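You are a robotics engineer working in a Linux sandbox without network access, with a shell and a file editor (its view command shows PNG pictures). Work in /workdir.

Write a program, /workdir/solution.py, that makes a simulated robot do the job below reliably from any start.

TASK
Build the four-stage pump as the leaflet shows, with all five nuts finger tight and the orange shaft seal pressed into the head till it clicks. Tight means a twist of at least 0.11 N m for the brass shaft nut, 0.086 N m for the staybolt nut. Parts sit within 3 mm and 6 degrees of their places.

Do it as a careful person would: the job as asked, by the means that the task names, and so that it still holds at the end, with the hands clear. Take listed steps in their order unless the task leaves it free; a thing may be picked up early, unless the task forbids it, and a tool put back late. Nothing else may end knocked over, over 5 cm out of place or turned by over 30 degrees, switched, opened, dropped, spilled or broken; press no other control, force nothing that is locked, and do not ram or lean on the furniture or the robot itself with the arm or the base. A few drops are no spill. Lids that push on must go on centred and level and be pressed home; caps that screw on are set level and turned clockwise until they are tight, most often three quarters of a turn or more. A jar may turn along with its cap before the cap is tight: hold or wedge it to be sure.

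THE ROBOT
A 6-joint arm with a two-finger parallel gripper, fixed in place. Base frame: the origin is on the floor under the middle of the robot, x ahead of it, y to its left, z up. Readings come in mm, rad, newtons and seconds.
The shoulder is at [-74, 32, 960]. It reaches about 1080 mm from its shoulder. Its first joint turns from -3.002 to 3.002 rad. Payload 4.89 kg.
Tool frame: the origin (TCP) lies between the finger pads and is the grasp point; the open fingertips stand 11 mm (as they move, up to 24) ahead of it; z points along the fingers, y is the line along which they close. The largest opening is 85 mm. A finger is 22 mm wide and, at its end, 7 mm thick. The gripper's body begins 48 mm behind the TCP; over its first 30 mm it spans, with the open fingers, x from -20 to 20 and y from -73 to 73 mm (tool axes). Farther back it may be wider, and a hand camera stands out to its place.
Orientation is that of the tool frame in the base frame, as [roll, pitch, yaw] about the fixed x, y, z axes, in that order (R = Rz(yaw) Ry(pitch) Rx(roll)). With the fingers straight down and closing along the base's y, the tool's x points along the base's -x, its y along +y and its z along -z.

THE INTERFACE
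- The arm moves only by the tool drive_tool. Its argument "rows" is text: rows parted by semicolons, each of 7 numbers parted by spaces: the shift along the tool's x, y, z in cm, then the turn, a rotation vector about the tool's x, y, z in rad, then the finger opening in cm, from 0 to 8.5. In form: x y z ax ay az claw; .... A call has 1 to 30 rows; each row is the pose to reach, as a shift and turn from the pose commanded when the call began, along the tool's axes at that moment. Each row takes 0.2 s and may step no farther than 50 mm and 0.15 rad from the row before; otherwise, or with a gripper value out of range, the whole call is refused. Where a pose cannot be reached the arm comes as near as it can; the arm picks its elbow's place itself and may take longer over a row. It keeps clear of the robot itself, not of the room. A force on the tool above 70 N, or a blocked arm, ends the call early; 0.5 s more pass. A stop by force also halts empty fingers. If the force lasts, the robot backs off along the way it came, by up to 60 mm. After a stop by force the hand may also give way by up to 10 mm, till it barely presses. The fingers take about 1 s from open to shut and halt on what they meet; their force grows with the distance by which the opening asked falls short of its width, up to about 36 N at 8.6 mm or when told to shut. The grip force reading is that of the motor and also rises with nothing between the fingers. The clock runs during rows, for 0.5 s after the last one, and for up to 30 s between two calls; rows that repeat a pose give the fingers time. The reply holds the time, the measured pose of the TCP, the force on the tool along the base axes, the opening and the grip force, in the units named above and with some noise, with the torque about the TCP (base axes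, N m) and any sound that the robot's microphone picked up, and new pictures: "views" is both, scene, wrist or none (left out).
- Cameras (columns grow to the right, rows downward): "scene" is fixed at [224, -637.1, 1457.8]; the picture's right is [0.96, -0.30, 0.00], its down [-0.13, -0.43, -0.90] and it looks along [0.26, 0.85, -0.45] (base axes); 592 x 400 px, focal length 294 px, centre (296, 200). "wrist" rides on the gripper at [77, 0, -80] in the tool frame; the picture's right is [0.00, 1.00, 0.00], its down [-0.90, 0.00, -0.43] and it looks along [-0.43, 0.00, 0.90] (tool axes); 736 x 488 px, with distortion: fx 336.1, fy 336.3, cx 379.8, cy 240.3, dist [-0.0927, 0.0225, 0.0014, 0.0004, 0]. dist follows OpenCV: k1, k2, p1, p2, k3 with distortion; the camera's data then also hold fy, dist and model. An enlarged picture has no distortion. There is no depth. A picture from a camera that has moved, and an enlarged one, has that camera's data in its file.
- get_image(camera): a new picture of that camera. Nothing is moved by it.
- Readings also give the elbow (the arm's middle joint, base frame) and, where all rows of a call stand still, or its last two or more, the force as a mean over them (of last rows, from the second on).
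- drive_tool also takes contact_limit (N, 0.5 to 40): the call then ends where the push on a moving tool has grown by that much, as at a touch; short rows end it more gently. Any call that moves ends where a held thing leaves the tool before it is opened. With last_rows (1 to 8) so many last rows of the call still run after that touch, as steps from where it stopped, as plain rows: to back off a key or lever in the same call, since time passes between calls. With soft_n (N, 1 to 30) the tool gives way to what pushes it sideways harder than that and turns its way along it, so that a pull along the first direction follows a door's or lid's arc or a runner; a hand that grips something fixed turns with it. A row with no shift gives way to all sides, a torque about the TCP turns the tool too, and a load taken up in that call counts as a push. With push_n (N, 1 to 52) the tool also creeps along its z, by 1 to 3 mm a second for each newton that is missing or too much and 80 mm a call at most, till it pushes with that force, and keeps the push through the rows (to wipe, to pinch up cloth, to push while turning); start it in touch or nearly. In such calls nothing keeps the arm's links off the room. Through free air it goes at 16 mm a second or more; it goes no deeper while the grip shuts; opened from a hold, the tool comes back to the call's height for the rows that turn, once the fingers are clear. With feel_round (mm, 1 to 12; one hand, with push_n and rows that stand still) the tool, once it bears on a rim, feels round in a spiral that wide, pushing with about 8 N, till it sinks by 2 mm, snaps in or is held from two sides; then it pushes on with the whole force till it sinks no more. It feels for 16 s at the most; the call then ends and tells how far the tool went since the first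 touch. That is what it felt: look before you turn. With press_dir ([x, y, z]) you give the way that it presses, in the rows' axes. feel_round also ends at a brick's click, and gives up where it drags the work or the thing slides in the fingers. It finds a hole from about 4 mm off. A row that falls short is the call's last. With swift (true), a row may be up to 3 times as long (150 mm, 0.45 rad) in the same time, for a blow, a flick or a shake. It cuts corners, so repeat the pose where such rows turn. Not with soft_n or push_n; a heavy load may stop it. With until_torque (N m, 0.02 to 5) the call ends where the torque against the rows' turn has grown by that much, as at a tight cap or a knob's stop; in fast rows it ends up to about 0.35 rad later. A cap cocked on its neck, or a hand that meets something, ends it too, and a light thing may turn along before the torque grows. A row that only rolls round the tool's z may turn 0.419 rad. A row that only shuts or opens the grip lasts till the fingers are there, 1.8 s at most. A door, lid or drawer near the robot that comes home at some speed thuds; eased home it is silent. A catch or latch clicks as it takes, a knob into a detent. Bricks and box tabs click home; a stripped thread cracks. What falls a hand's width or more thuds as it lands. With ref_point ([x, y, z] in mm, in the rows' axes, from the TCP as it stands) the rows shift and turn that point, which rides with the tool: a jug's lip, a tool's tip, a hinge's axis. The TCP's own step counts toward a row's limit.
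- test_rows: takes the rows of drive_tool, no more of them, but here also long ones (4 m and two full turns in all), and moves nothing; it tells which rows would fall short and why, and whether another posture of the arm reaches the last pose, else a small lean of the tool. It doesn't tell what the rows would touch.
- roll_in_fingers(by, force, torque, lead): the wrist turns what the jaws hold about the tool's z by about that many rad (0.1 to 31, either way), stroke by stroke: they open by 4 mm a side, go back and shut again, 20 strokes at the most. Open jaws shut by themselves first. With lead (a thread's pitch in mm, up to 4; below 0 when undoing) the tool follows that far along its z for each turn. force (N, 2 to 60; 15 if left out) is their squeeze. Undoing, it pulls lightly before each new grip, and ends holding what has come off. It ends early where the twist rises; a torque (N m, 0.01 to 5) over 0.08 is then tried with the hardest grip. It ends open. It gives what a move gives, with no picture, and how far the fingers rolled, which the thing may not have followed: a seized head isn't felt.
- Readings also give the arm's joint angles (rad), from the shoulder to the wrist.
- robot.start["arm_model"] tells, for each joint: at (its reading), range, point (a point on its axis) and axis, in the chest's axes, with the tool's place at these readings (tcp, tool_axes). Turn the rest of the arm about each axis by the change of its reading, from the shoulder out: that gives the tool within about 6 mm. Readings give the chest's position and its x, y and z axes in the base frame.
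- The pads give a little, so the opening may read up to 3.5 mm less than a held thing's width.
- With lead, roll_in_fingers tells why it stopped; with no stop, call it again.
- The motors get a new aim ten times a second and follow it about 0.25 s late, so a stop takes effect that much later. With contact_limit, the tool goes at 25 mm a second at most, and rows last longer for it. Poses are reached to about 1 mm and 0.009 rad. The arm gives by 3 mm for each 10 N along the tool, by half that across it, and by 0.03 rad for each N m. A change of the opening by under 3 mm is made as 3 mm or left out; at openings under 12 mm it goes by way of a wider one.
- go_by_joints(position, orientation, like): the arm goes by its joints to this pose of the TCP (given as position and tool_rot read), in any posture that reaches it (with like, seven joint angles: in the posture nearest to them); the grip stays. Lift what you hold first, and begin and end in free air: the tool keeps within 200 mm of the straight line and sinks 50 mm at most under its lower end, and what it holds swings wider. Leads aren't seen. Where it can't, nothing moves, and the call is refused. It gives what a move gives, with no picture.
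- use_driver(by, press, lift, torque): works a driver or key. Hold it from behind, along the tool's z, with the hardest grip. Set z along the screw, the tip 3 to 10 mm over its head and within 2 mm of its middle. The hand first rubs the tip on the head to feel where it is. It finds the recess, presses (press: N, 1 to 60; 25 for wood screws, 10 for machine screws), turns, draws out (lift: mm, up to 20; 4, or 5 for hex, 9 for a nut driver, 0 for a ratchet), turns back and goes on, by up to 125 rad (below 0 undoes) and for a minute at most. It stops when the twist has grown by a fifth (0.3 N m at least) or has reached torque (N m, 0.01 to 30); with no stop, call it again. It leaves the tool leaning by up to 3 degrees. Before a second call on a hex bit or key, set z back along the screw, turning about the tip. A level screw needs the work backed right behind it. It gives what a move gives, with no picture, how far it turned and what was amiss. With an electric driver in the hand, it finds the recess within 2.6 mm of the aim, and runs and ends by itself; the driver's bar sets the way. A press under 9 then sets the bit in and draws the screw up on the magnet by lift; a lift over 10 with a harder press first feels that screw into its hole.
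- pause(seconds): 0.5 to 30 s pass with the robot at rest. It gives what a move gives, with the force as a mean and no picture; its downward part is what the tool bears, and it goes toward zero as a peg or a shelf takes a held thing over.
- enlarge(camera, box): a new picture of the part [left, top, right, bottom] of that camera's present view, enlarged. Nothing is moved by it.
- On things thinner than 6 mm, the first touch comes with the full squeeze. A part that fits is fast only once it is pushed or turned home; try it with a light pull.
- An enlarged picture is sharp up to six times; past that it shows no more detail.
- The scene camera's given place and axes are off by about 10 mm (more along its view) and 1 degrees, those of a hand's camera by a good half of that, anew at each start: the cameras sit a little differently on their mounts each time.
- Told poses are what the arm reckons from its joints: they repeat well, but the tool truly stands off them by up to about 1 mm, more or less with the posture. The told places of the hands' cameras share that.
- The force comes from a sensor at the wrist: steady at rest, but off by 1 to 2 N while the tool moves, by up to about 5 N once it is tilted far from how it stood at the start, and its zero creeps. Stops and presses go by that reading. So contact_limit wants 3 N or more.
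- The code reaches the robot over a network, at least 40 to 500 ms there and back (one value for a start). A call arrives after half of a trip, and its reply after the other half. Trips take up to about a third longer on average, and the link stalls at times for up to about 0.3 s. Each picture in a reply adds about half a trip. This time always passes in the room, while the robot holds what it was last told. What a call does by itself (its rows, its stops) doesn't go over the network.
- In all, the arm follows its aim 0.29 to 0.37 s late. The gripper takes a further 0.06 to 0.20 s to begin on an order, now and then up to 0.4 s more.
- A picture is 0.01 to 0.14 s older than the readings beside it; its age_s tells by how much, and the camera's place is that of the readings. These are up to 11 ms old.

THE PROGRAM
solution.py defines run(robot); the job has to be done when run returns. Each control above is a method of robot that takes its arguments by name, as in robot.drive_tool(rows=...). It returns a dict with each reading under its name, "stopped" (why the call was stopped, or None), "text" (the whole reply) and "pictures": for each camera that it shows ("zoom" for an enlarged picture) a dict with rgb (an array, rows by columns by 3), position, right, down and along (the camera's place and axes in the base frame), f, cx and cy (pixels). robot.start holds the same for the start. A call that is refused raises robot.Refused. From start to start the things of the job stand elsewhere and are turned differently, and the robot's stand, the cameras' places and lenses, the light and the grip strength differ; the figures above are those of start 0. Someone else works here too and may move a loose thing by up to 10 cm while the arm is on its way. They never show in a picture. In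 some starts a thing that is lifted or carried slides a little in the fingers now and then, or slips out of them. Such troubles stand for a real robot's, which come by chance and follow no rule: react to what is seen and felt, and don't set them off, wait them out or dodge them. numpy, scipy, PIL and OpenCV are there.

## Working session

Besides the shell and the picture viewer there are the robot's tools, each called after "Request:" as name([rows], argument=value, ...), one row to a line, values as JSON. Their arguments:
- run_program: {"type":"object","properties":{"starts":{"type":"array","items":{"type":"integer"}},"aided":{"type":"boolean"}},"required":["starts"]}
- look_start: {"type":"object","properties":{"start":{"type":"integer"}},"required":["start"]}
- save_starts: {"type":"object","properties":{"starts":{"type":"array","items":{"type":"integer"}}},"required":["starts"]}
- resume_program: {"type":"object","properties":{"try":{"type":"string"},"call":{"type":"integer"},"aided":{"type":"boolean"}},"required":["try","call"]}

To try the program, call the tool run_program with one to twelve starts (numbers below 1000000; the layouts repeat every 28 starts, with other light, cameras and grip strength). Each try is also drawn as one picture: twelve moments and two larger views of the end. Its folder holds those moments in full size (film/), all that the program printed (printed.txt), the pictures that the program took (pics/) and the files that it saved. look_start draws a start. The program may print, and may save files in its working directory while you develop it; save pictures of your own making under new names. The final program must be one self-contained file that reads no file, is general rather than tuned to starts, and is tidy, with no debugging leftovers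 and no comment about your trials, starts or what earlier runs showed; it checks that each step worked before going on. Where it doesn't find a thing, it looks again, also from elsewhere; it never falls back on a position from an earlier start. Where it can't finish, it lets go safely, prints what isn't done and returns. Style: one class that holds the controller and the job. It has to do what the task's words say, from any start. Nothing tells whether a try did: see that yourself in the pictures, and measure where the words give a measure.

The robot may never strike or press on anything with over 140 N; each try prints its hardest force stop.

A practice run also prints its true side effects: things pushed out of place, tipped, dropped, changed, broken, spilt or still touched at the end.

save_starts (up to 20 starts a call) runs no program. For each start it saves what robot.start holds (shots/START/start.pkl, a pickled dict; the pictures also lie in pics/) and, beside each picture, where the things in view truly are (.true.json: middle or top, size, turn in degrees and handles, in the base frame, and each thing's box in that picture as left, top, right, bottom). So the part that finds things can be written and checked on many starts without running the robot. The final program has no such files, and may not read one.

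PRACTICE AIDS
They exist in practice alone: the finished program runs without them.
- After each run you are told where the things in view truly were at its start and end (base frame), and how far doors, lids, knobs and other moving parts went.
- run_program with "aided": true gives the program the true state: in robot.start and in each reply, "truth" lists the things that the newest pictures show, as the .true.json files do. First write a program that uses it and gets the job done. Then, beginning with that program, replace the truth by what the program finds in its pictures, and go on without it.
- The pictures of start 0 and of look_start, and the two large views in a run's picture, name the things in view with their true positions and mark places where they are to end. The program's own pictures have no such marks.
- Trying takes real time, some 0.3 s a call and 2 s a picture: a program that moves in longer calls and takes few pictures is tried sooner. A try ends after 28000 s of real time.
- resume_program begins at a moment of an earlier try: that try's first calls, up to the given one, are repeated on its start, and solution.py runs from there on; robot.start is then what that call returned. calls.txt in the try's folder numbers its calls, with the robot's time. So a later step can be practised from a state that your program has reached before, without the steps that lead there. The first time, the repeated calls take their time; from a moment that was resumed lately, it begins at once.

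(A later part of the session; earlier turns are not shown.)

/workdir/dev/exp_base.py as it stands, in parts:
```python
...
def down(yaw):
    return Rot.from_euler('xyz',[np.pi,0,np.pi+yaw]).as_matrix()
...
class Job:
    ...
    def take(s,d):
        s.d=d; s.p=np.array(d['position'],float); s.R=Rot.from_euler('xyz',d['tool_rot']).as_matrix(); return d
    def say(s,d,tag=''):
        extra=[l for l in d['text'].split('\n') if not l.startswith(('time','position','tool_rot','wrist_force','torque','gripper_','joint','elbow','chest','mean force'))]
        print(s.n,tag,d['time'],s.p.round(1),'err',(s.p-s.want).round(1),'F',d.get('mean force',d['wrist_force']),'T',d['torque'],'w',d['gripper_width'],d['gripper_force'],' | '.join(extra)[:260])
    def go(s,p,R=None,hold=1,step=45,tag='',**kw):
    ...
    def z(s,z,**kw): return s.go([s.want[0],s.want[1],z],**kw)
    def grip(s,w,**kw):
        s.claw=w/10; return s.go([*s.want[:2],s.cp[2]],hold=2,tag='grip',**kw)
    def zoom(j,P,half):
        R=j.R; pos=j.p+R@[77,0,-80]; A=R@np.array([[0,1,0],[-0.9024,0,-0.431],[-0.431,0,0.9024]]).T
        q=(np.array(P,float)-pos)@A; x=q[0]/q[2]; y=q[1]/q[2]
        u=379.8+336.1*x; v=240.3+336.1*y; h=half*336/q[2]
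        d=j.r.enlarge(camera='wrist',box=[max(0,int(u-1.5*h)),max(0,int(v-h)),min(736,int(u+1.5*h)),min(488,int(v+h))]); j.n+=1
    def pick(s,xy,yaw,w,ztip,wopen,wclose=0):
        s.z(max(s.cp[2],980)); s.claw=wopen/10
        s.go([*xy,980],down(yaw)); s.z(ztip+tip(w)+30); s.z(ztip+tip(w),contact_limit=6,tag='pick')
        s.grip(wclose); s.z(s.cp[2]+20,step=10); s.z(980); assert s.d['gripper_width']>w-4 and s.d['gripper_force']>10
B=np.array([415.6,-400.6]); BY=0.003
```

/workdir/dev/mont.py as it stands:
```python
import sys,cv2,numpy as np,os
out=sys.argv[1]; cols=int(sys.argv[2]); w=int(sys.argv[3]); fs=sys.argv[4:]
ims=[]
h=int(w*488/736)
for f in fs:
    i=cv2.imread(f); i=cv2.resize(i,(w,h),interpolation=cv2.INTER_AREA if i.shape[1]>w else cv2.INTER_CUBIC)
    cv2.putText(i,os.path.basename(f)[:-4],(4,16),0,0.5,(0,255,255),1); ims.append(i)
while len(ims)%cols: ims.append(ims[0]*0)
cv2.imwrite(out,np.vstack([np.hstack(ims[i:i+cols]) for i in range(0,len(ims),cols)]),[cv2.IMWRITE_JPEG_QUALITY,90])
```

Request:
resume_program(try="013_start7", call=148)

```text
start 7: the program ran to its end; ended at 533 s after 42 calls; force stops 0; side effects: none; picture: runs/014_start7/film.png
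truly, at the start (base frame, mm): stage chamber middle [618.0, -370.0, 753.0], turned 173.0 degrees; stage impeller middle [279.0, -326.0, 746.0], turned 159.0 degrees; spacer sleeve middle [303.0, -494.0, 745.0], turned 157.0 degrees; stage chamber middle [548.0, -112.0, 753.0], turned -109.0 degrees; stage impeller middle [387.0, -551.0, 746.0], turned -43.0 degrees; spacer sleeve middle [279.0, -120.0, 745.0], turned 2.0 degrees; stage chamber middle [502.0, -241.0, 753.0], turned 13.0 degrees; stage impeller middle [296.0, -231.0, 746.0], turned 151.0 degrees; spacer sleeve middle [533.0, -328.0, 745.0], turned -99.0 degrees; stage chamber middle [370.0, -118.0, 753.0], turned -72.0 degrees; stage impeller middle [487.0, -696.0, 746.0], turned -16.0 degrees; outer jacket middle [475.0, 10.0, 786.0], turned 173.0 degrees; pump head middle [553.0, -543.0, 752.0], turned 52.0 degrees; brass shaft nut middle [610.0, 54.0, 745.0], turned -88.0 degrees; orange shaft seal middle [256.0, -486.0, 745.0], turned -177.0 degrees; staybolt nut middle [524.0, -796.0, 745.0], turned 35.0 degrees
truly, at the end (base frame, mm): stage chamber middle [416.0, -401.0, 862.0], turned 174.0 degrees; stage chamber middle [415.0, -400.0, 818.0], turned -110.0 degrees; stage chamber middle [416.0, -400.0, 840.0], turned 14.0 degrees; stage chamber middle [415.0, -400.0, 796.0], turned -69.0 degrees; stage impeller middle [415.0, -400.0, 862.0], turned -30.0 degrees; outer jacket middle [475.0, 10.0, 786.0], turned 173.0 degrees; pump head middle [553.0, -543.0, 752.0], turned 52.0 degrees; brass shaft nut middle [415.0, -400.0, 873.0], turned -89.0 degrees; orange shaft seal middle [256.0, -486.0, 745.0], turned -177.0 degrees; staybolt nut middle [524.0, -796.0, 745.0], turned 35.0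 degrees; staybolt nut middle [338.0, -794.0, 745.0], turned 16.0 degrees; staybolt nut middle [246.0, -614.0, 745.0], turned -82.0 degrees; staybolt nut middle [336.0, -647.0, 745.0], turned 3.0 degrees; leaflet middle [804.0, -402.0, 873.0], turned -97.0 degrees
w 56.7 42.5 
20  346.9 [ 414.1 -401.1  975.6] err [-1.5 -0.5  0.6] F [-0.8, -0.5, -0.7] T [0.08, -0.1, 0.01] w 56.7 42.6 
21  348.6 [ 415.4 -401.   930.2] err [-0.2 -0.4  0.2] F [-0.6, -0.1, -0.4] T [0.01, -0.08, 0.01] w 56.7 42.6 
22 ins 351.6 [ 415.5 -400.9  893.8] err [-0.1 -0.3 28.8] F [0.1, 0.0, 1.8] T [0.05, 0.0, 0.04] w 56.7 42.4 stopped in row 2: the force on the tool changed by as much as was asked; the commanded pose now lies on the row's line, as far along as the tool got
23 grip 353.4 [ 415.5 -400.9  893.8] err [-0.1 -0.3  0. ] F [-0.38, 0.01, 0.18] T [0.01, -0.01, 0.0] w 64.7 0.1 
24  355.0 [ 415.5 -400.4  979.7] err [-0.1  0.2 -0.3] F [-0.3, -0.1, 0.0] T [0.0, -0.03, -0.01] w 64.7 0.0 
26  357.0 [ 415.5 -400.4  979.8] err [-0.1  0.2 -0.2] F [-0.3, -0.2, -0.2] T [0.02, -0.04, -0.01] w 64.7 0.1 
27  360.4 [607.9  55.2 979.9] err [-2.1  1.2 -0.1] F [-0.6, 0.5, -0.1] T [-0.09, -0.07, 0.02] w 39.5 0.0 
28  362.6 [609.9  54.  797.2] err [-0.1  0.   0.4] F [0.0, 0.0, 0.4] T [-0.01, 0.01, 0.02] w 39.5 0.0 
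29 pick 365.0 [610.3  54.1 766.6] err [ 0.3  0.1 -0.2] F [-0.1, -0.1, 0.7] T [-0.01, 0.0, 0.0] w 39.5 0.0 
30 grip 366.7 [610.2  54.1 766.7] err [0.2 0.1 0. ] F [-0.42, -0.2, 0.79] T [0.01, -0.08, 0.01] w 18.7 43.7 
31  368.5 [609.5  54.2 787. ] err [-0.5  0.2  0.3] F [-0.8, -0.3, -0.4] T [0.06, -0.08, 0.0] w 18.7 44.2 
32  370.7 [609.2  53.5 980. ] err [-0.8 -0.5  0. ] F [-0.7, -0.3, -1.3] T [0.02, -0.06, 0.0] w 18.7 43.6 
33  374.1 [ 416.3 -401.3  958.5] err [ 0.7 -0.7 -1.5] F [0.1, 0.0, -0.3] T [0.0, 0.04, -0.02] w 18.7 43.6 
35  376.1 [ 416.3 -400.4  939.1] err [ 0.7  0.2 -0.9] F [-1.0, -0.1, 0.6] T [0.01, -0.12, 0.01] w 18.7 43.8 
36 nut 378.7 [ 415.9 -400.1  905.4] err [ 0.3  0.5 25.4] F [-1.1, -0.2, -0.9] T [0.02, -0.14, 0.01] w 18.7 43.7 stopped in row 2: the force on the tool changed by as much as was asked; the commanded pose now lies on the row's line, as far along as the tool got
36 roll 442.8 [ 415.1 -400.2  900.9] err [-0.5  0.4 20.9] F [-0.39, 0.25, 0.56] T [-0.04, -0.04, -0.01] w 29.1 0.0 fingers rolled: 19.373 | strokes: 7
56.673470973968506
36 roll 505.4 [ 415.  -400.6  897.1] err [-0.6  0.  17.1] F [-0.61, 0.14, -0.01] T [-0.02, -0.07, 0.01] w 29.1 0.0 fingers rolled: 15.708 | strokes: 6
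66.62668561935425
36 roll 531.9 [ 415.2 -400.3  896.2] err [-0.4  0.3 16.2] F [-0.15, 0.26, -0.05] T [-0.05, 0.0, 0.0] w 29.1 0.1 fingers rolled: 2.251 | strokes: 3 | stopped: the twist at the wrist rose to the torque asked for
42.15870976448059
```

```bash
cd /workdir; tail -3 runs/014_start7/calls.txt; cp dev/exp_base.py solution.py; cat >> solution.py <<'E'
def run(robot):
    j=Job(robot)
    j.z(980); j.go([*B,980],down(BY)); j.zoom([*B,870],40)
    j.z(1070); j.claw=2.4; j.go([475,10+41.8,1070],down(0)); j.z(831+24.5+10); j.z(831-16+24.5,contact_limit=5,tag='pick'); j.grip(0,views='wrist'); j.z(j.cp[2]+20,step=10); j.z(1030,step=30,views='wrist')
    j.go([B[0],B[1]+41.8,1030],down(0),step=30,views='wrist'); j.z(1000); j.z(880,contact_limit=8,tag='ins',views='wrist'); j.grip(10); j.z(980); j.go([*B,980],down(BY)); j.zoom([*B,870],60)
    j.pick((553,-543),np.radians(52-90),34,754,56)
    j.go([*B,975],down(BY),views='wrist'); j.zoom(j.p+[0,0,-20],60); j.z(950); j.z(890,contact_limit=12,tag='ins',views='wrist'); j.grip(50); j.z(980); j.zoom([*B,890],60)
    j.pick((336,-647),np.radians(3),17,742,36)
    N=B+[-40,-40]
    j.go([*N,960],down(0)); j.zoom(j.p+[0,0,-20],25); j.z(930); j.z(900,contact_limit=6,tag='nut',views='wrist')
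    for k in range(4):
        d=j.take(robot.roll_in_fingers(by=31,lead=1.5,torque=0.14)); j.say(d,'roll')
        if d['stopped'] or 'stopped' in d['text']: break
    j.cp=j.p.copy(); j.cR=j.wR=j.R; j.claw=d['gripper_width']/10; j.z(980); j.go([*B,980],down(BY)); j.zoom([*B,890],60)
    j.pick((256,-486),0,24,744,42)
    j.go([*B,960],down(BY)); j.zoom(j.p+[0,0,-20],25); j.z(940); j.z(900,contact_limit=6,tag='seal',views='wrist')
    j.z(900,contact_limit=30,tag='seal'); j.zoom([*B,895],30)
    j.grip(36); j.z(980); j.zoom([*B,890],40)
E
```

```text
188 505.9 s get_image
189 531.9 s roll_in_fingers
190 532.3 s get_image
```

Request:
resume_program(try="014_start7", call=189)

```text
start 7: the program ran to its end; ended at 802 s after 64 calls; force stops 0; side effects: none; picture: runs/015_start7/film.png
truly, at the start (base frame, mm): stage chamber middle [618.0, -370.0, 753.0], turned 173.0 degrees; stage impeller middle [279.0, -326.0, 746.0], turned 159.0 degrees; spacer sleeve middle [303.0, -494.0, 745.0], turned 157.0 degrees; stage chamber middle [548.0, -112.0, 753.0], turned -109.0 degrees; stage impeller middle [387.0, -551.0, 746.0], turned -43.0 degrees; spacer sleeve middle [279.0, -120.0, 745.0], turned 2.0 degrees; stage chamber middle [502.0, -241.0, 753.0], turned 13.0 degrees; stage impeller middle [296.0, -231.0, 746.0], turned 151.0 degrees; spacer sleeve middle [533.0, -328.0, 745.0], turned -99.0 degrees; stage chamber middle [370.0, -118.0, 753.0], turned -72.0 degrees; stage impeller middle [487.0, -696.0, 746.0], turned -16.0 degrees; outer jacket middle [475.0, 10.0, 786.0], turned 173.0 degrees; pump head middle [553.0, -543.0, 752.0], turned 52.0 degrees; brass shaft nut middle [610.0, 54.0, 745.0], turned -88.0 degrees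; orange shaft seal middle [256.0, -486.0, 745.0], turned -177.0 degrees; staybolt nut middle [524.0, -796.0, 745.0], turned 35.0 degrees
truly, at the end (base frame, mm): outer jacket middle [415.0, -400.0, 829.0], turned 173.0 degrees; pump head middle [415.0, -401.0, 886.0], turned 90.0 degrees; orange shaft seal middle [415.0, -400.0, 902.0], turned -175.0 degrees; staybolt nut middle [524.0, -796.0, 745.0], turned 35.0 degrees; staybolt nut middle [338.0, -794.0, 745.0], turned 16.0 degrees; staybolt nut middle [246.0, -614.0, 745.0], turned -82.0 degrees; staybolt nut middle [375.0, -440.0, 889.0], turned 92.0 degrees; leaflet middle [804.0, -402.0, 873.0], turned -97.0 degrees
s line, as far along as the tool got
42 roll 684.3 [ 375.4 -440.3  916. ] err [-0.2  0.3 16. ] F [-0.16, 0.16, -0.05] T [-0.08, 0.07, 0.01] w 26.0 0.0 fingers rolled: 19.548 | strokes: 7
42 roll 746.7 [ 374.6 -439.7  913. ] err [-1.   0.9 13. ] F [-0.35, 0.17, -0.74] T [-0.09, -0.07, 0.01] w 26.0 0.0 fingers rolled: 15.708 | strokes: 6
42 roll 769.7 [ 374.6 -439.9  913.3] err [-1.   0.7 13.3] F [-0.43, 0.39, -0.6] T [-0.03, -0.08, -0.03] w 26.0 0.0 fingers rolled: 0.506 | strokes: 2 | stopped: the twist at the wrist rose to the torque asked for
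43  771.3 [ 375.4 -440.4  980.1] err [-0.2  0.2  0.1] F [-0.8, 0.2, -1.2] T [-0.05, -0.06, -0.01] w 26.0 0.1 
44  773.3 [ 416.1 -400.6  979.6] err [ 0.5  0.  -0.4] F [-0.2, 0.1, -0.4] T [-0.03, -0.01, 0.0] w 26.0 0.1 
46  775.3 [ 416.  -400.6  979.5] err [ 0.4  0.  -0.5] F [-0.8, -0.2, -0.8] T [0.02, -0.08, 0.0] w 26.0 0.1 
47  777.5 [ 255.5 -486.2  980.3] err [-0.5 -0.2  0.3] F [0.0, -0.1, -0.5] T [-0.01, 0.03, 0.0] w 42.1 0.1 
48  779.7 [ 256.2 -485.9  798.1] err [ 0.2  0.1 -0.4] F [-0.8, 0.2, -0.2] T [-0.06, -0.09, 0.02] w 42.1 0.1 
49 pick 782.2 [ 256.2 -485.7  768.9] err [0.2 0.3 0.4] F [-0.5, 0.2, -0.1] T [-0.04, -0.04, 0.01] w 42.1 0.1 
50 grip 784.4 [ 256.2 -485.6  768.9] err [0.2 0.4 0.2] F [-0.35, 0.37, 0.13] T [-0.08, -0.01, 0.03] w 23.9 44.1 
51  786.2 [ 256.2 -486.   788.6] err [ 0.2  0.  -0.2] F [0.0, 0.2, -0.3] T [-0.04, 0.01, -0.01] w 23.9 44.4 
52  788.4 [ 256.1 -485.8  979.8] err [ 0.1  0.2 -0.2] F [-0.7, 0.4, -1.4] T [-0.06, -0.07, -0.02] w 23.9 43.8 
53  790.6 [ 415.8 -400.9  959.7] err [ 0.2 -0.3 -0.3] F [-1.1, -0.2, -0.4] T [0.0, -0.15, -0.02] w 23.9 43.6 
55  792.7 [ 415.5 -400.   940.1] err [-0.1  0.6  0.1] F [-0.7, -0.3, 0.0] T [0.05, -0.07, 0.02] w 23.9 44.0 
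56 seal 794.6 [ 415.3 -400.6  926.5] err [-0.3  0.  26.5] F [-1.2, 0.2, 0.1] T [-0.04, -0.04, 0.0] w 23.9 43.6 stopped in row 1: the force on the tool changed by as much as was asked; the commanded pose now lies on the row's line, as far along as the tool got
57 seal 796.8 [ 415.1 -400.5  923.1] err [-0.5  0.1 23.1] F [-1.1, 1.1, 4.4] T [-0.06, 0.0, -0.02] w 23.9 43.8 stopped in row 1: the force on the tool changed by as much as was asked; the commanded pose now lies on the row's line, as far along as the tool got
59 grip 799.6 [ 416.3 -400.5  921.2] err [ 0.7  0.1 -1.9] F [-0.59, 0.48, -0.88] T [-0.06, -0.05, 0.0] w 35.6 0.1 
60  801.2 [ 415.2 -400.7  979.4] err [-0.4 -0.1 -0.6] F [-0.3, 0.3, -0.8] T [-0.06, -0.03, -0.03] w 35.6 0.0
```

```bash
cd /workdir;  cut -c1-220 runs/015_start7/printed.txt; python3 dev/mont.py out/a.jpg 3 600 $(ls runs/015_start7/pics/*{zoom,wrist}.png | sort | tail -18)
```

```text
1  533.5 [ 414.9 -399.9  980. ] err [-0.4  0.6  0. ] F [-0.6, -0.2, 0.0] T [0.04, -0.06, -0.01] w 29.1 0.1 
2  538.5 [ 415.9 -400.5  979.9] err [ 0.3  0.1 -0.1] F [-0.6, -0.1, -0.3] T [-0.01, -0.06, 0.01] w 29.1 0.0 
4  541.0 [ 415.8 -400.2 1070.7] err [0.2 0.4 0.7] F [-0.6, 0.0, -0.9] T [0.01, -0.05, -0.01] w 29.1 0.0 
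5  544.4 [ 474.5   51.6 1070. ] err [-0.5 -0.2  0. ] F [-0.8, 0.3, -0.1] T [-0.07, -0.1, 0.0] w 23.9 0.1 
6  546.6 [475.   51.7 865.3] err [ 0.  -0.1 -0.2] F [-0.7, 0.1, 0.2] T [-0.01, -0.04, 0.0] w 23.9 0.0 
7 pick 548.8 [474.4  51.5 839.3] err [-0.6 -0.3 -0.2] F [0.0, -0.1, 0.0] T [-0.01, 0.02, 0.01] w 23.9 0.1 
8 grip 551.1 [475.2  51.6 839.8] err [ 0.2 -0.2  0.4] F [-1.09, 0.15, 0.72] T [-0.02, -0.13, -0.02] w 3.6 40.6 
9  553.1 [474.8  52.2 859.9] err [-0.2  0.4  0.3] F [-0.5, -0.2, -5.4] T [0.2, -0.05, -0.01] w 3.6 40.4 
10  555.5 [ 474.9   52.  1029.3] err [-0.1  0.2 -0.7] F [-0.4, 0.5, -5.2] T [0.09, -0.03, -0.02] w 3.6 40.8 
11  559.7 [ 414.9 -359.3 1030.5] err [-0.7 -0.5  0.5] F [-0.2, 0.2, -4.9] T [0.17, 0.02, -0.01] w 3.6 40.1 
12  561.3 [ 415.1 -358.5 1000.5] err [-0.5  0.3  0.5] F [-0.7, -0.3, -4.3] T [0.23, -0.08, 0.02] w 3.6 40.0 
13 ins 566.7 [ 415.4 -359.1  899.4] err [-0.2 -0.3 19.4] F [0.0, 0.3, -2.3] T [0.1, 0.05, 0.01] w 3.6 40.3 stopped in row 3: the force on the tool changed by as much as was asked; the commanded pose now lies on the row's
14 grip 568.9 [ 415.4 -359.1  899.5] err [-0.2 -0.3  0.1] F [-0.62, -0.26, 0.61] T [0.0, -0.07, 0.0] w 9.9 0.0 
15  570.5 [ 415.4 -358.1  979.7] err [-0.2  0.7 -0.3] F [-0.9, 0.0, -0.6] T [-0.03, -0.11, 0.0] w 9.9 0.0 
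16  571.9 [ 415.1 -400.2  980.4] err [-0.5  0.4  0.4] F [-0.5, 0.3, -0.7] T [-0.05, -0.03, -0.01] w 9.9 0.0 
18  573.9 [ 416.6 -400.9  980.3] err [ 1.  -0.3  0.1] F [-0.3, 0.5, -0.1] T [-0.07, -0.01, 0.02] w 9.9 0.1 
19  576.1 [ 552.4 -543.3  979.7] err [-0.6 -0.3 -0.3] F [-0.6, 0.6, -0.2] T [-0.1, -0.05, -0.01] w 56.4 0.0 
20  578.1 [ 552.7 -542.9  807.7] err [-0.3  0.1 -0. ] F [-0.6, -0.1, -0.2] T [0.02, -0.06, -0.01] w 56.4 0.0 
21 pick 580.5 [ 552.5 -543.1  777.7] err [-0.5 -0.1 -0. ] F [-0.6, 0.6, 0.2] T [-0.08, -0.06, 0.01] w 56.4 0.1 
22 grip 582.8 [ 552.5 -543.1  777.7] err [-0.5 -0.1 -0. ] F [-0.75, 0.68, 0.32] T [-0.05, -0.11, 0.01] w 40.0 42.5 
23  584.5 [ 553.4 -543.7  798.2] err [ 0.4 -0.7  0.5] F [-0.7, -0.2, -3.1] T [0.02, -0.07, 0.0] w 40.0 42.6 
24  586.8 [ 553.  -543.1  979.9] err [ 0.  -0.1 -0.1] F [-0.1, 0.1, -3.2] T [-0.03, 0.04, -0.01] w 40.0 42.9 
25  589.0 [ 415.9 -400.9  975.5] err [ 0.3 -0.3  0.5] F [-0.8, -0.2, -3.5] T [0.02, -0.1, 0.01] w 40.0 42.7 
27  591.2 [ 415.3 -400.4  950.5] err [-0.3  0.2  0.5] F [-0.4, 0.1, -3.1] T [-0.03, -0.04, 0.0] w 40.0 42.1 
28 ins 594.3 [ 415.6 -401.1  909.8] err [ 0.  -0.5 19.8] F [-1.2, 0.5, -2.4] T [-0.06, -0.18, 0.03] w 40.0 42.8 stopped in row 2: the force on the tool changed by as much as was asked; the commanded pose now lies on the 
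29 grip 596.5 [ 415.4 -399.9  909.7] err [-0.2  0.7 -0.1] F [-1.1, 0.32, -0.4] T [-0.07, -0.14, -0.01] w 50.4 0.0 
30  598.1 [ 415.6 -400.5  979.9] err [ 0.   0.1 -0.1] F [-0.4, 0.1, -0.9] T [-0.02, -0.03, 0.0] w 50.4 0.0 
32  600.2 [ 415.6 -400.6  979.8] err [ 0.   0.  -0.2] F [-0.4, -0.3, -1.3] T [0.03, -0.02, -0.01] w 50.4 0.1 
33  602.6 [ 335.8 -647.6  978.7] err [-0.2 -0.6 -1.3] F [0.0, 0.9, -0.2] T [-0.13, 0.05, -0.01] w 36.4 0.0 
34  604.8 [ 336.7 -646.8  796.9] err [0.7 0.2 0. ] F [0.1, -0.5, 0.1] T [0.05, 0.08, 0.01] w 36.4 0.0 
35 pick 607.2 [ 336.5 -646.   766.4] err [ 0.5  1.  -0.5] F [-0.4, -0.2, 0.3] T [0.01, -0.02, -0.01] w 36.4 0.0 
36 grip 608.8 [ 335.5 -647.7  766.7] err [-0.5 -0.7  0.1] F [-0.38, 0.22, -0.09] T [-0.03, -0.03, -0.02] w 16.9 43.7 
37  610.7 [ 336.4 -647.3  787. ] err [ 0.4 -0.3  0.3] F [-0.5, 0.5, -0.7] T [-0.09, -0.06, -0.03] w 16.9 43.5 
38  612.9 [ 335.3 -646.8  980.2] err [-0.7  0.2  0.2] F [0.1, -0.2, -0.6] T [0.01, 0.04, -0.01] w 16.9 43.4 
39  615.2 [ 375.3 -440.3  960.3] err [-0.3  0.3  0.3] F [-0.9, 0.0, -1.0] T [-0.01, -0.1, -0.03] w 16.9 43.8 
41  617.2 [ 374.9 -440.7  930.3] err [-0.7 -0.1  0.3] F [-0.5, 0.3, -0.2] T [-0.07, -0.05, 0.01] w 16.9 43.9 
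42 nut 618.9 [ 375.3 -440.4  918.8] err [-0.3  0.2 18.8] F [-0.3, 0.1, 0.1] T [0.02, -0.02, 0.02] w 16.9 44.2 stopped in row 1: the force on the tool changed by as much as was asked; the commanded pose now lies on the ro
42 roll 684.3 [ 375.4 -440.3  916. ] err [-0.2  0.3 16. ] F [-0.16, 0.16, -0.05] T [-0.08, 0.07, 0.01] w 26.0 0.0 fingers rolled: 19.548 | strokes: 7
42 roll 746.7 [ 374.6 -439.7  913. ] err [-1.   0.9 13. ] F [-0.35, 0.17, -0.74] T [-0.09, -0.07, 0.01] w 26.0 0.0 fingers rolled: 15.708 | strokes: 6
42 roll 769.7 [ 374.6 -439.9  913.3] err [-1.   0.7 13.3] F [-0.43, 0.39, -0.6] T [-0.03, -0.08, -0.03] w 26.0 0.0 fingers rolled: 0.506 | strokes: 2 | stopped: the twist at the wrist rose to the torque asked for
43  771.3 [ 375.4 -440.4  980.1] err [-0.2  0.2  0.1] F [-0.8, 0.2, -1.2] T [-0.05, -0.06, -0.01] w 26.0 0.1 
44  773.3 [ 416.1 -400.6  979.6] err [ 0.5  0.  -0.4] F [-0.2, 0.1, -0.4] T [-0.03, -0.01, 0.0] w 26.0 0.1 
46  775.3 [ 416.  -400.6  979.5] err [ 0.4  0.  -0.5] F [-0.8, -0.2, -0.8] T [0.02, -0.08, 0.0] w 26.0 0.1 
47  777.5 [ 255.5 -486.2  980.3] err [-0.5 -0.2  0.3] F [0.0, -0.1, -0.5] T [-0.01, 0.03, 0.0] w 42.1 0.1 
48  779.7 [ 256.2 -485.9  798.1] err [ 0.2  0.1 -0.4] F [-0.8, 0.2, -0.2] T [-0.06, -0.09, 0.02] w 42.1 0.1 
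49 pick 782.2 [ 256.2 -485.7  768.9] err [0.2 0.3 0.4] F [-0.5, 0.2, -0.1] T [-0.04, -0.04, 0.01] w 42.1 0.1 
50 grip 784.4 [ 256.2 -485.6  768.9] err [0.2 0.4 0.2] F [-0.35, 0.37, 0.13] T [-0.08, -0.01, 0.03] w 23.9 44.1 
51  786.2 [ 256.2 -486.   788.6] err [ 0.2  0.  -0.2] F [0.0, 0.2, -0.3] T [-0.04, 0.01, -0.01] w 23.9 44.4 
52  788.4 [ 256.1 -485.8  979.8] err [ 0.1  0.2 -0.2] F [-0.7, 0.4, -1.4] T [-0.06, -0.07, -0.02] w 23.9 43.8 
53  790.6 [ 415.8 -400.9  959.7] err [ 0.2 -0.3 -0.3] F [-1.1, -0.2, -0.4] T [0.0, -0.15, -0.02] w 23.9 43.6 
55  792.7 [ 415.5 -400.   940.1] err [-0.1  0.6  0.1] F [-0.7, -0.3, 0.0] T [0.05, -0.07, 0.02] w 23.9 44.0 
56 seal 794.6 [ 415.3 -400.6  926.5] err [-0.3  0.  26.5] F [-1.2, 0.2, 0.1] T [-0.04, -0.04, 0.0] w 23.9 43.6 stopped in row 1: the force on the tool changed by as much as was asked; the commanded pose now lies on the r
57 seal 796.8 [ 415.1 -400.5  923.1] err [-0.5  0.1 23.1] F [-1.1, 1.1, 4.4] T [-0.06, 0.0, -0.02] w 23.9 43.8 stopped in row 1: the force on the tool changed by as much as was asked; the commanded pose now lies on the r
59 grip 799.6 [ 416.3 -400.5  921.2] err [ 0.7  0.1 -1.9] F [-0.59, 0.48, -0.88] T [-0.06, -0.05, 0.0] w 35.6 0.1 
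60  801.2 [ 415.2 -400.7  979.4] err [-0.4 -0.1 -0.6] F [-0.3, 0.3, -0.8] T [-0.06, -0.03, -0.03] w 35.6 0.0 
```

View /workdir/out/a.jpg

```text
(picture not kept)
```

```bash
cd /workdir; cat > dev/meas.py <<'E'
import pickle, json, numpy as np, cv2, sys
from scipy.spatial.transform import Rotation as Rot
he=pickle.load(open('out/he7.pkl','rb'))
def load(path):
    c=json.load(open(path+'.json')); c['rgb']=cv2.imread(path+'.png')
    A=np.array([c['right'],c['down'],c['along']]).T
    c['pos']=np.array(c['position'])+A@he[:3]; c['A']=A@Rot.from_rotvec(he[3:6]).as_matrix(); return c
def proj(c,P):
    q=(P-c['pos'])@c['A']; return np.stack([c['cx']+c['f']*q[...,0]/q[...,2],c['cy']+c['f']*q[...,1]/q[...,2]],-1)
def top(c,xy,z,half,n=600):
    g=(np.arange(n)-(n-1)/2)*2*half/n; X,Y=np.meshgrid(xy[0]+g,xy[1]-g)
    uv=proj(c,np.stack([X,Y,X*0+z],-1)).astype(np.float32)
    im=cv2.remap(c['rgb'],uv[...,0],uv[...,1],cv2.INTER_CUBIC)
    st=1 if half<20 else 5 if half<60 else 10
    for k in range(-int(half//st),int(half//st)+1):
        p=int(round(n/2+k*st*n/2/half)); L=12 if k%5==0 else 5
        cv2.line(im,(p,n//2-L),(p,n//2+L),(0,0,255),1); cv2.line(im,(n//2-L,p),(n//2+L,p),(0,0,255),1)
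    return im
if __name__=='__main__':
    r6='runs/006_start7/pics/'; r7='runs/007_start7/pics/'
    ims=[top(load(r7+'016_zoom'),(415.6,-400.6),748,90),top(load(r7+'016_zoom'),(415.6,-400.6),783,62),top(load(r7+'016_zoom'),(415.6,-400.6),786,45),
      top(load(r6+'013_zoom'),(279,-326),752,33),top(load(r6+'018_zoom'),(303,-494),750,14),top(load(r6+'023_zoom'),(256,-486),750,14),
      top(load(r6+'028_zoom'),(553,-543),751,75),top(load(r6+'033_zoom'),(524,-796),750,14),top(load(r6+'048_zoom'),(610,54),751,14)]
    cv2.imwrite('out/a.jpg',np.vstack([np.hstack(ims[i:i+3]) for i in (0,3,6)]))
E
python3 dev/meas.py; python3 - <<'E'
import pickle,numpy as np
from scipy.spatial.transform import Rotation as Rot
for s in range(0,28,3):
    d=pickle.load(open(f'/workdir/shots/{s}/start.pkl','rb')); c=d['pictures']['wrist']; R=Rot.from_euler('xyz',d['tool_rot']).as_matrix()
    print((R.T@(c['position']-d['position'])).round(2),(R.T@c['along']).round(4),(R.T@c['right']).round(4),c['f'],c['cx'],c['cy'],c['rgb'].shape)
E
```

```text
[ 77.     0.39 -79.9 ] [-0.431  -0.0011  0.9024] [-6.e-04  1.e+00  9.e-04] 336.1 379.8 240.3 (488, 736, 3)
[ 7.68e+01 -2.00e-02 -7.98e+01] [-4.295e-01  8.000e-04  9.031e-01] [-0.0011  1.     -0.0014] 336.1 379.8 240.3 (488, 736, 3)
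[ 77.    -0.41 -79.9 ] [-0.4293  0.0014  0.9031] [ 0.001   1.     -0.0011] 336.1 379.8 240.3 (488, 736, 3)
[ 77.14  -0.31 -80.15] [-0.4298  0.0016  0.903 ] [ 9.0e-04  1.0e+00 -1.4e-03] 336.1 379.8 240.3 (488, 736, 3)
[ 76.82   0.19 -79.69] [-4.317e-01 -6.000e-04  9.021e-01] [-0.0015  1.     -0.    ] 336.1 379.8 240.3 (488, 736, 3)
[ 7.756e+01  7.000e-02 -8.005e+01] [-4.309e-01  3.000e-04  9.024e-01] [1.5e-03 1.0e+00 4.0e-04] 336.1 379.8 240.3 (488, 736, 3)
[ 77.     0.48 -80.1 ] [-4.285e-01 -8.000e-04  9.035e-01] [-7.e-04  1.e+00  6.e-04] 336.1 379.8 240.3 (488, 736, 3)
[ 77.7    0.24 -79.6 ] [-4.294e-01  3.000e-04  9.031e-01] [1.2e-03 1.0e+00 3.0e-04] 336.1 379.8 240.3 (488, 736, 3)
[ 77.4    0.17 -79.8 ] [-0.43   -0.0022  0.9029] [-0.0013  1.      0.0018] 336.1 379.8 240.3 (488, 736, 3)
[ 76.96   0.21 -79.95] [-4.310e-01  2.000e-04  9.023e-01] [8.e-04 1.e+00 2.e-04] 336.1 379.8 240.3 (488, 736, 3)
```

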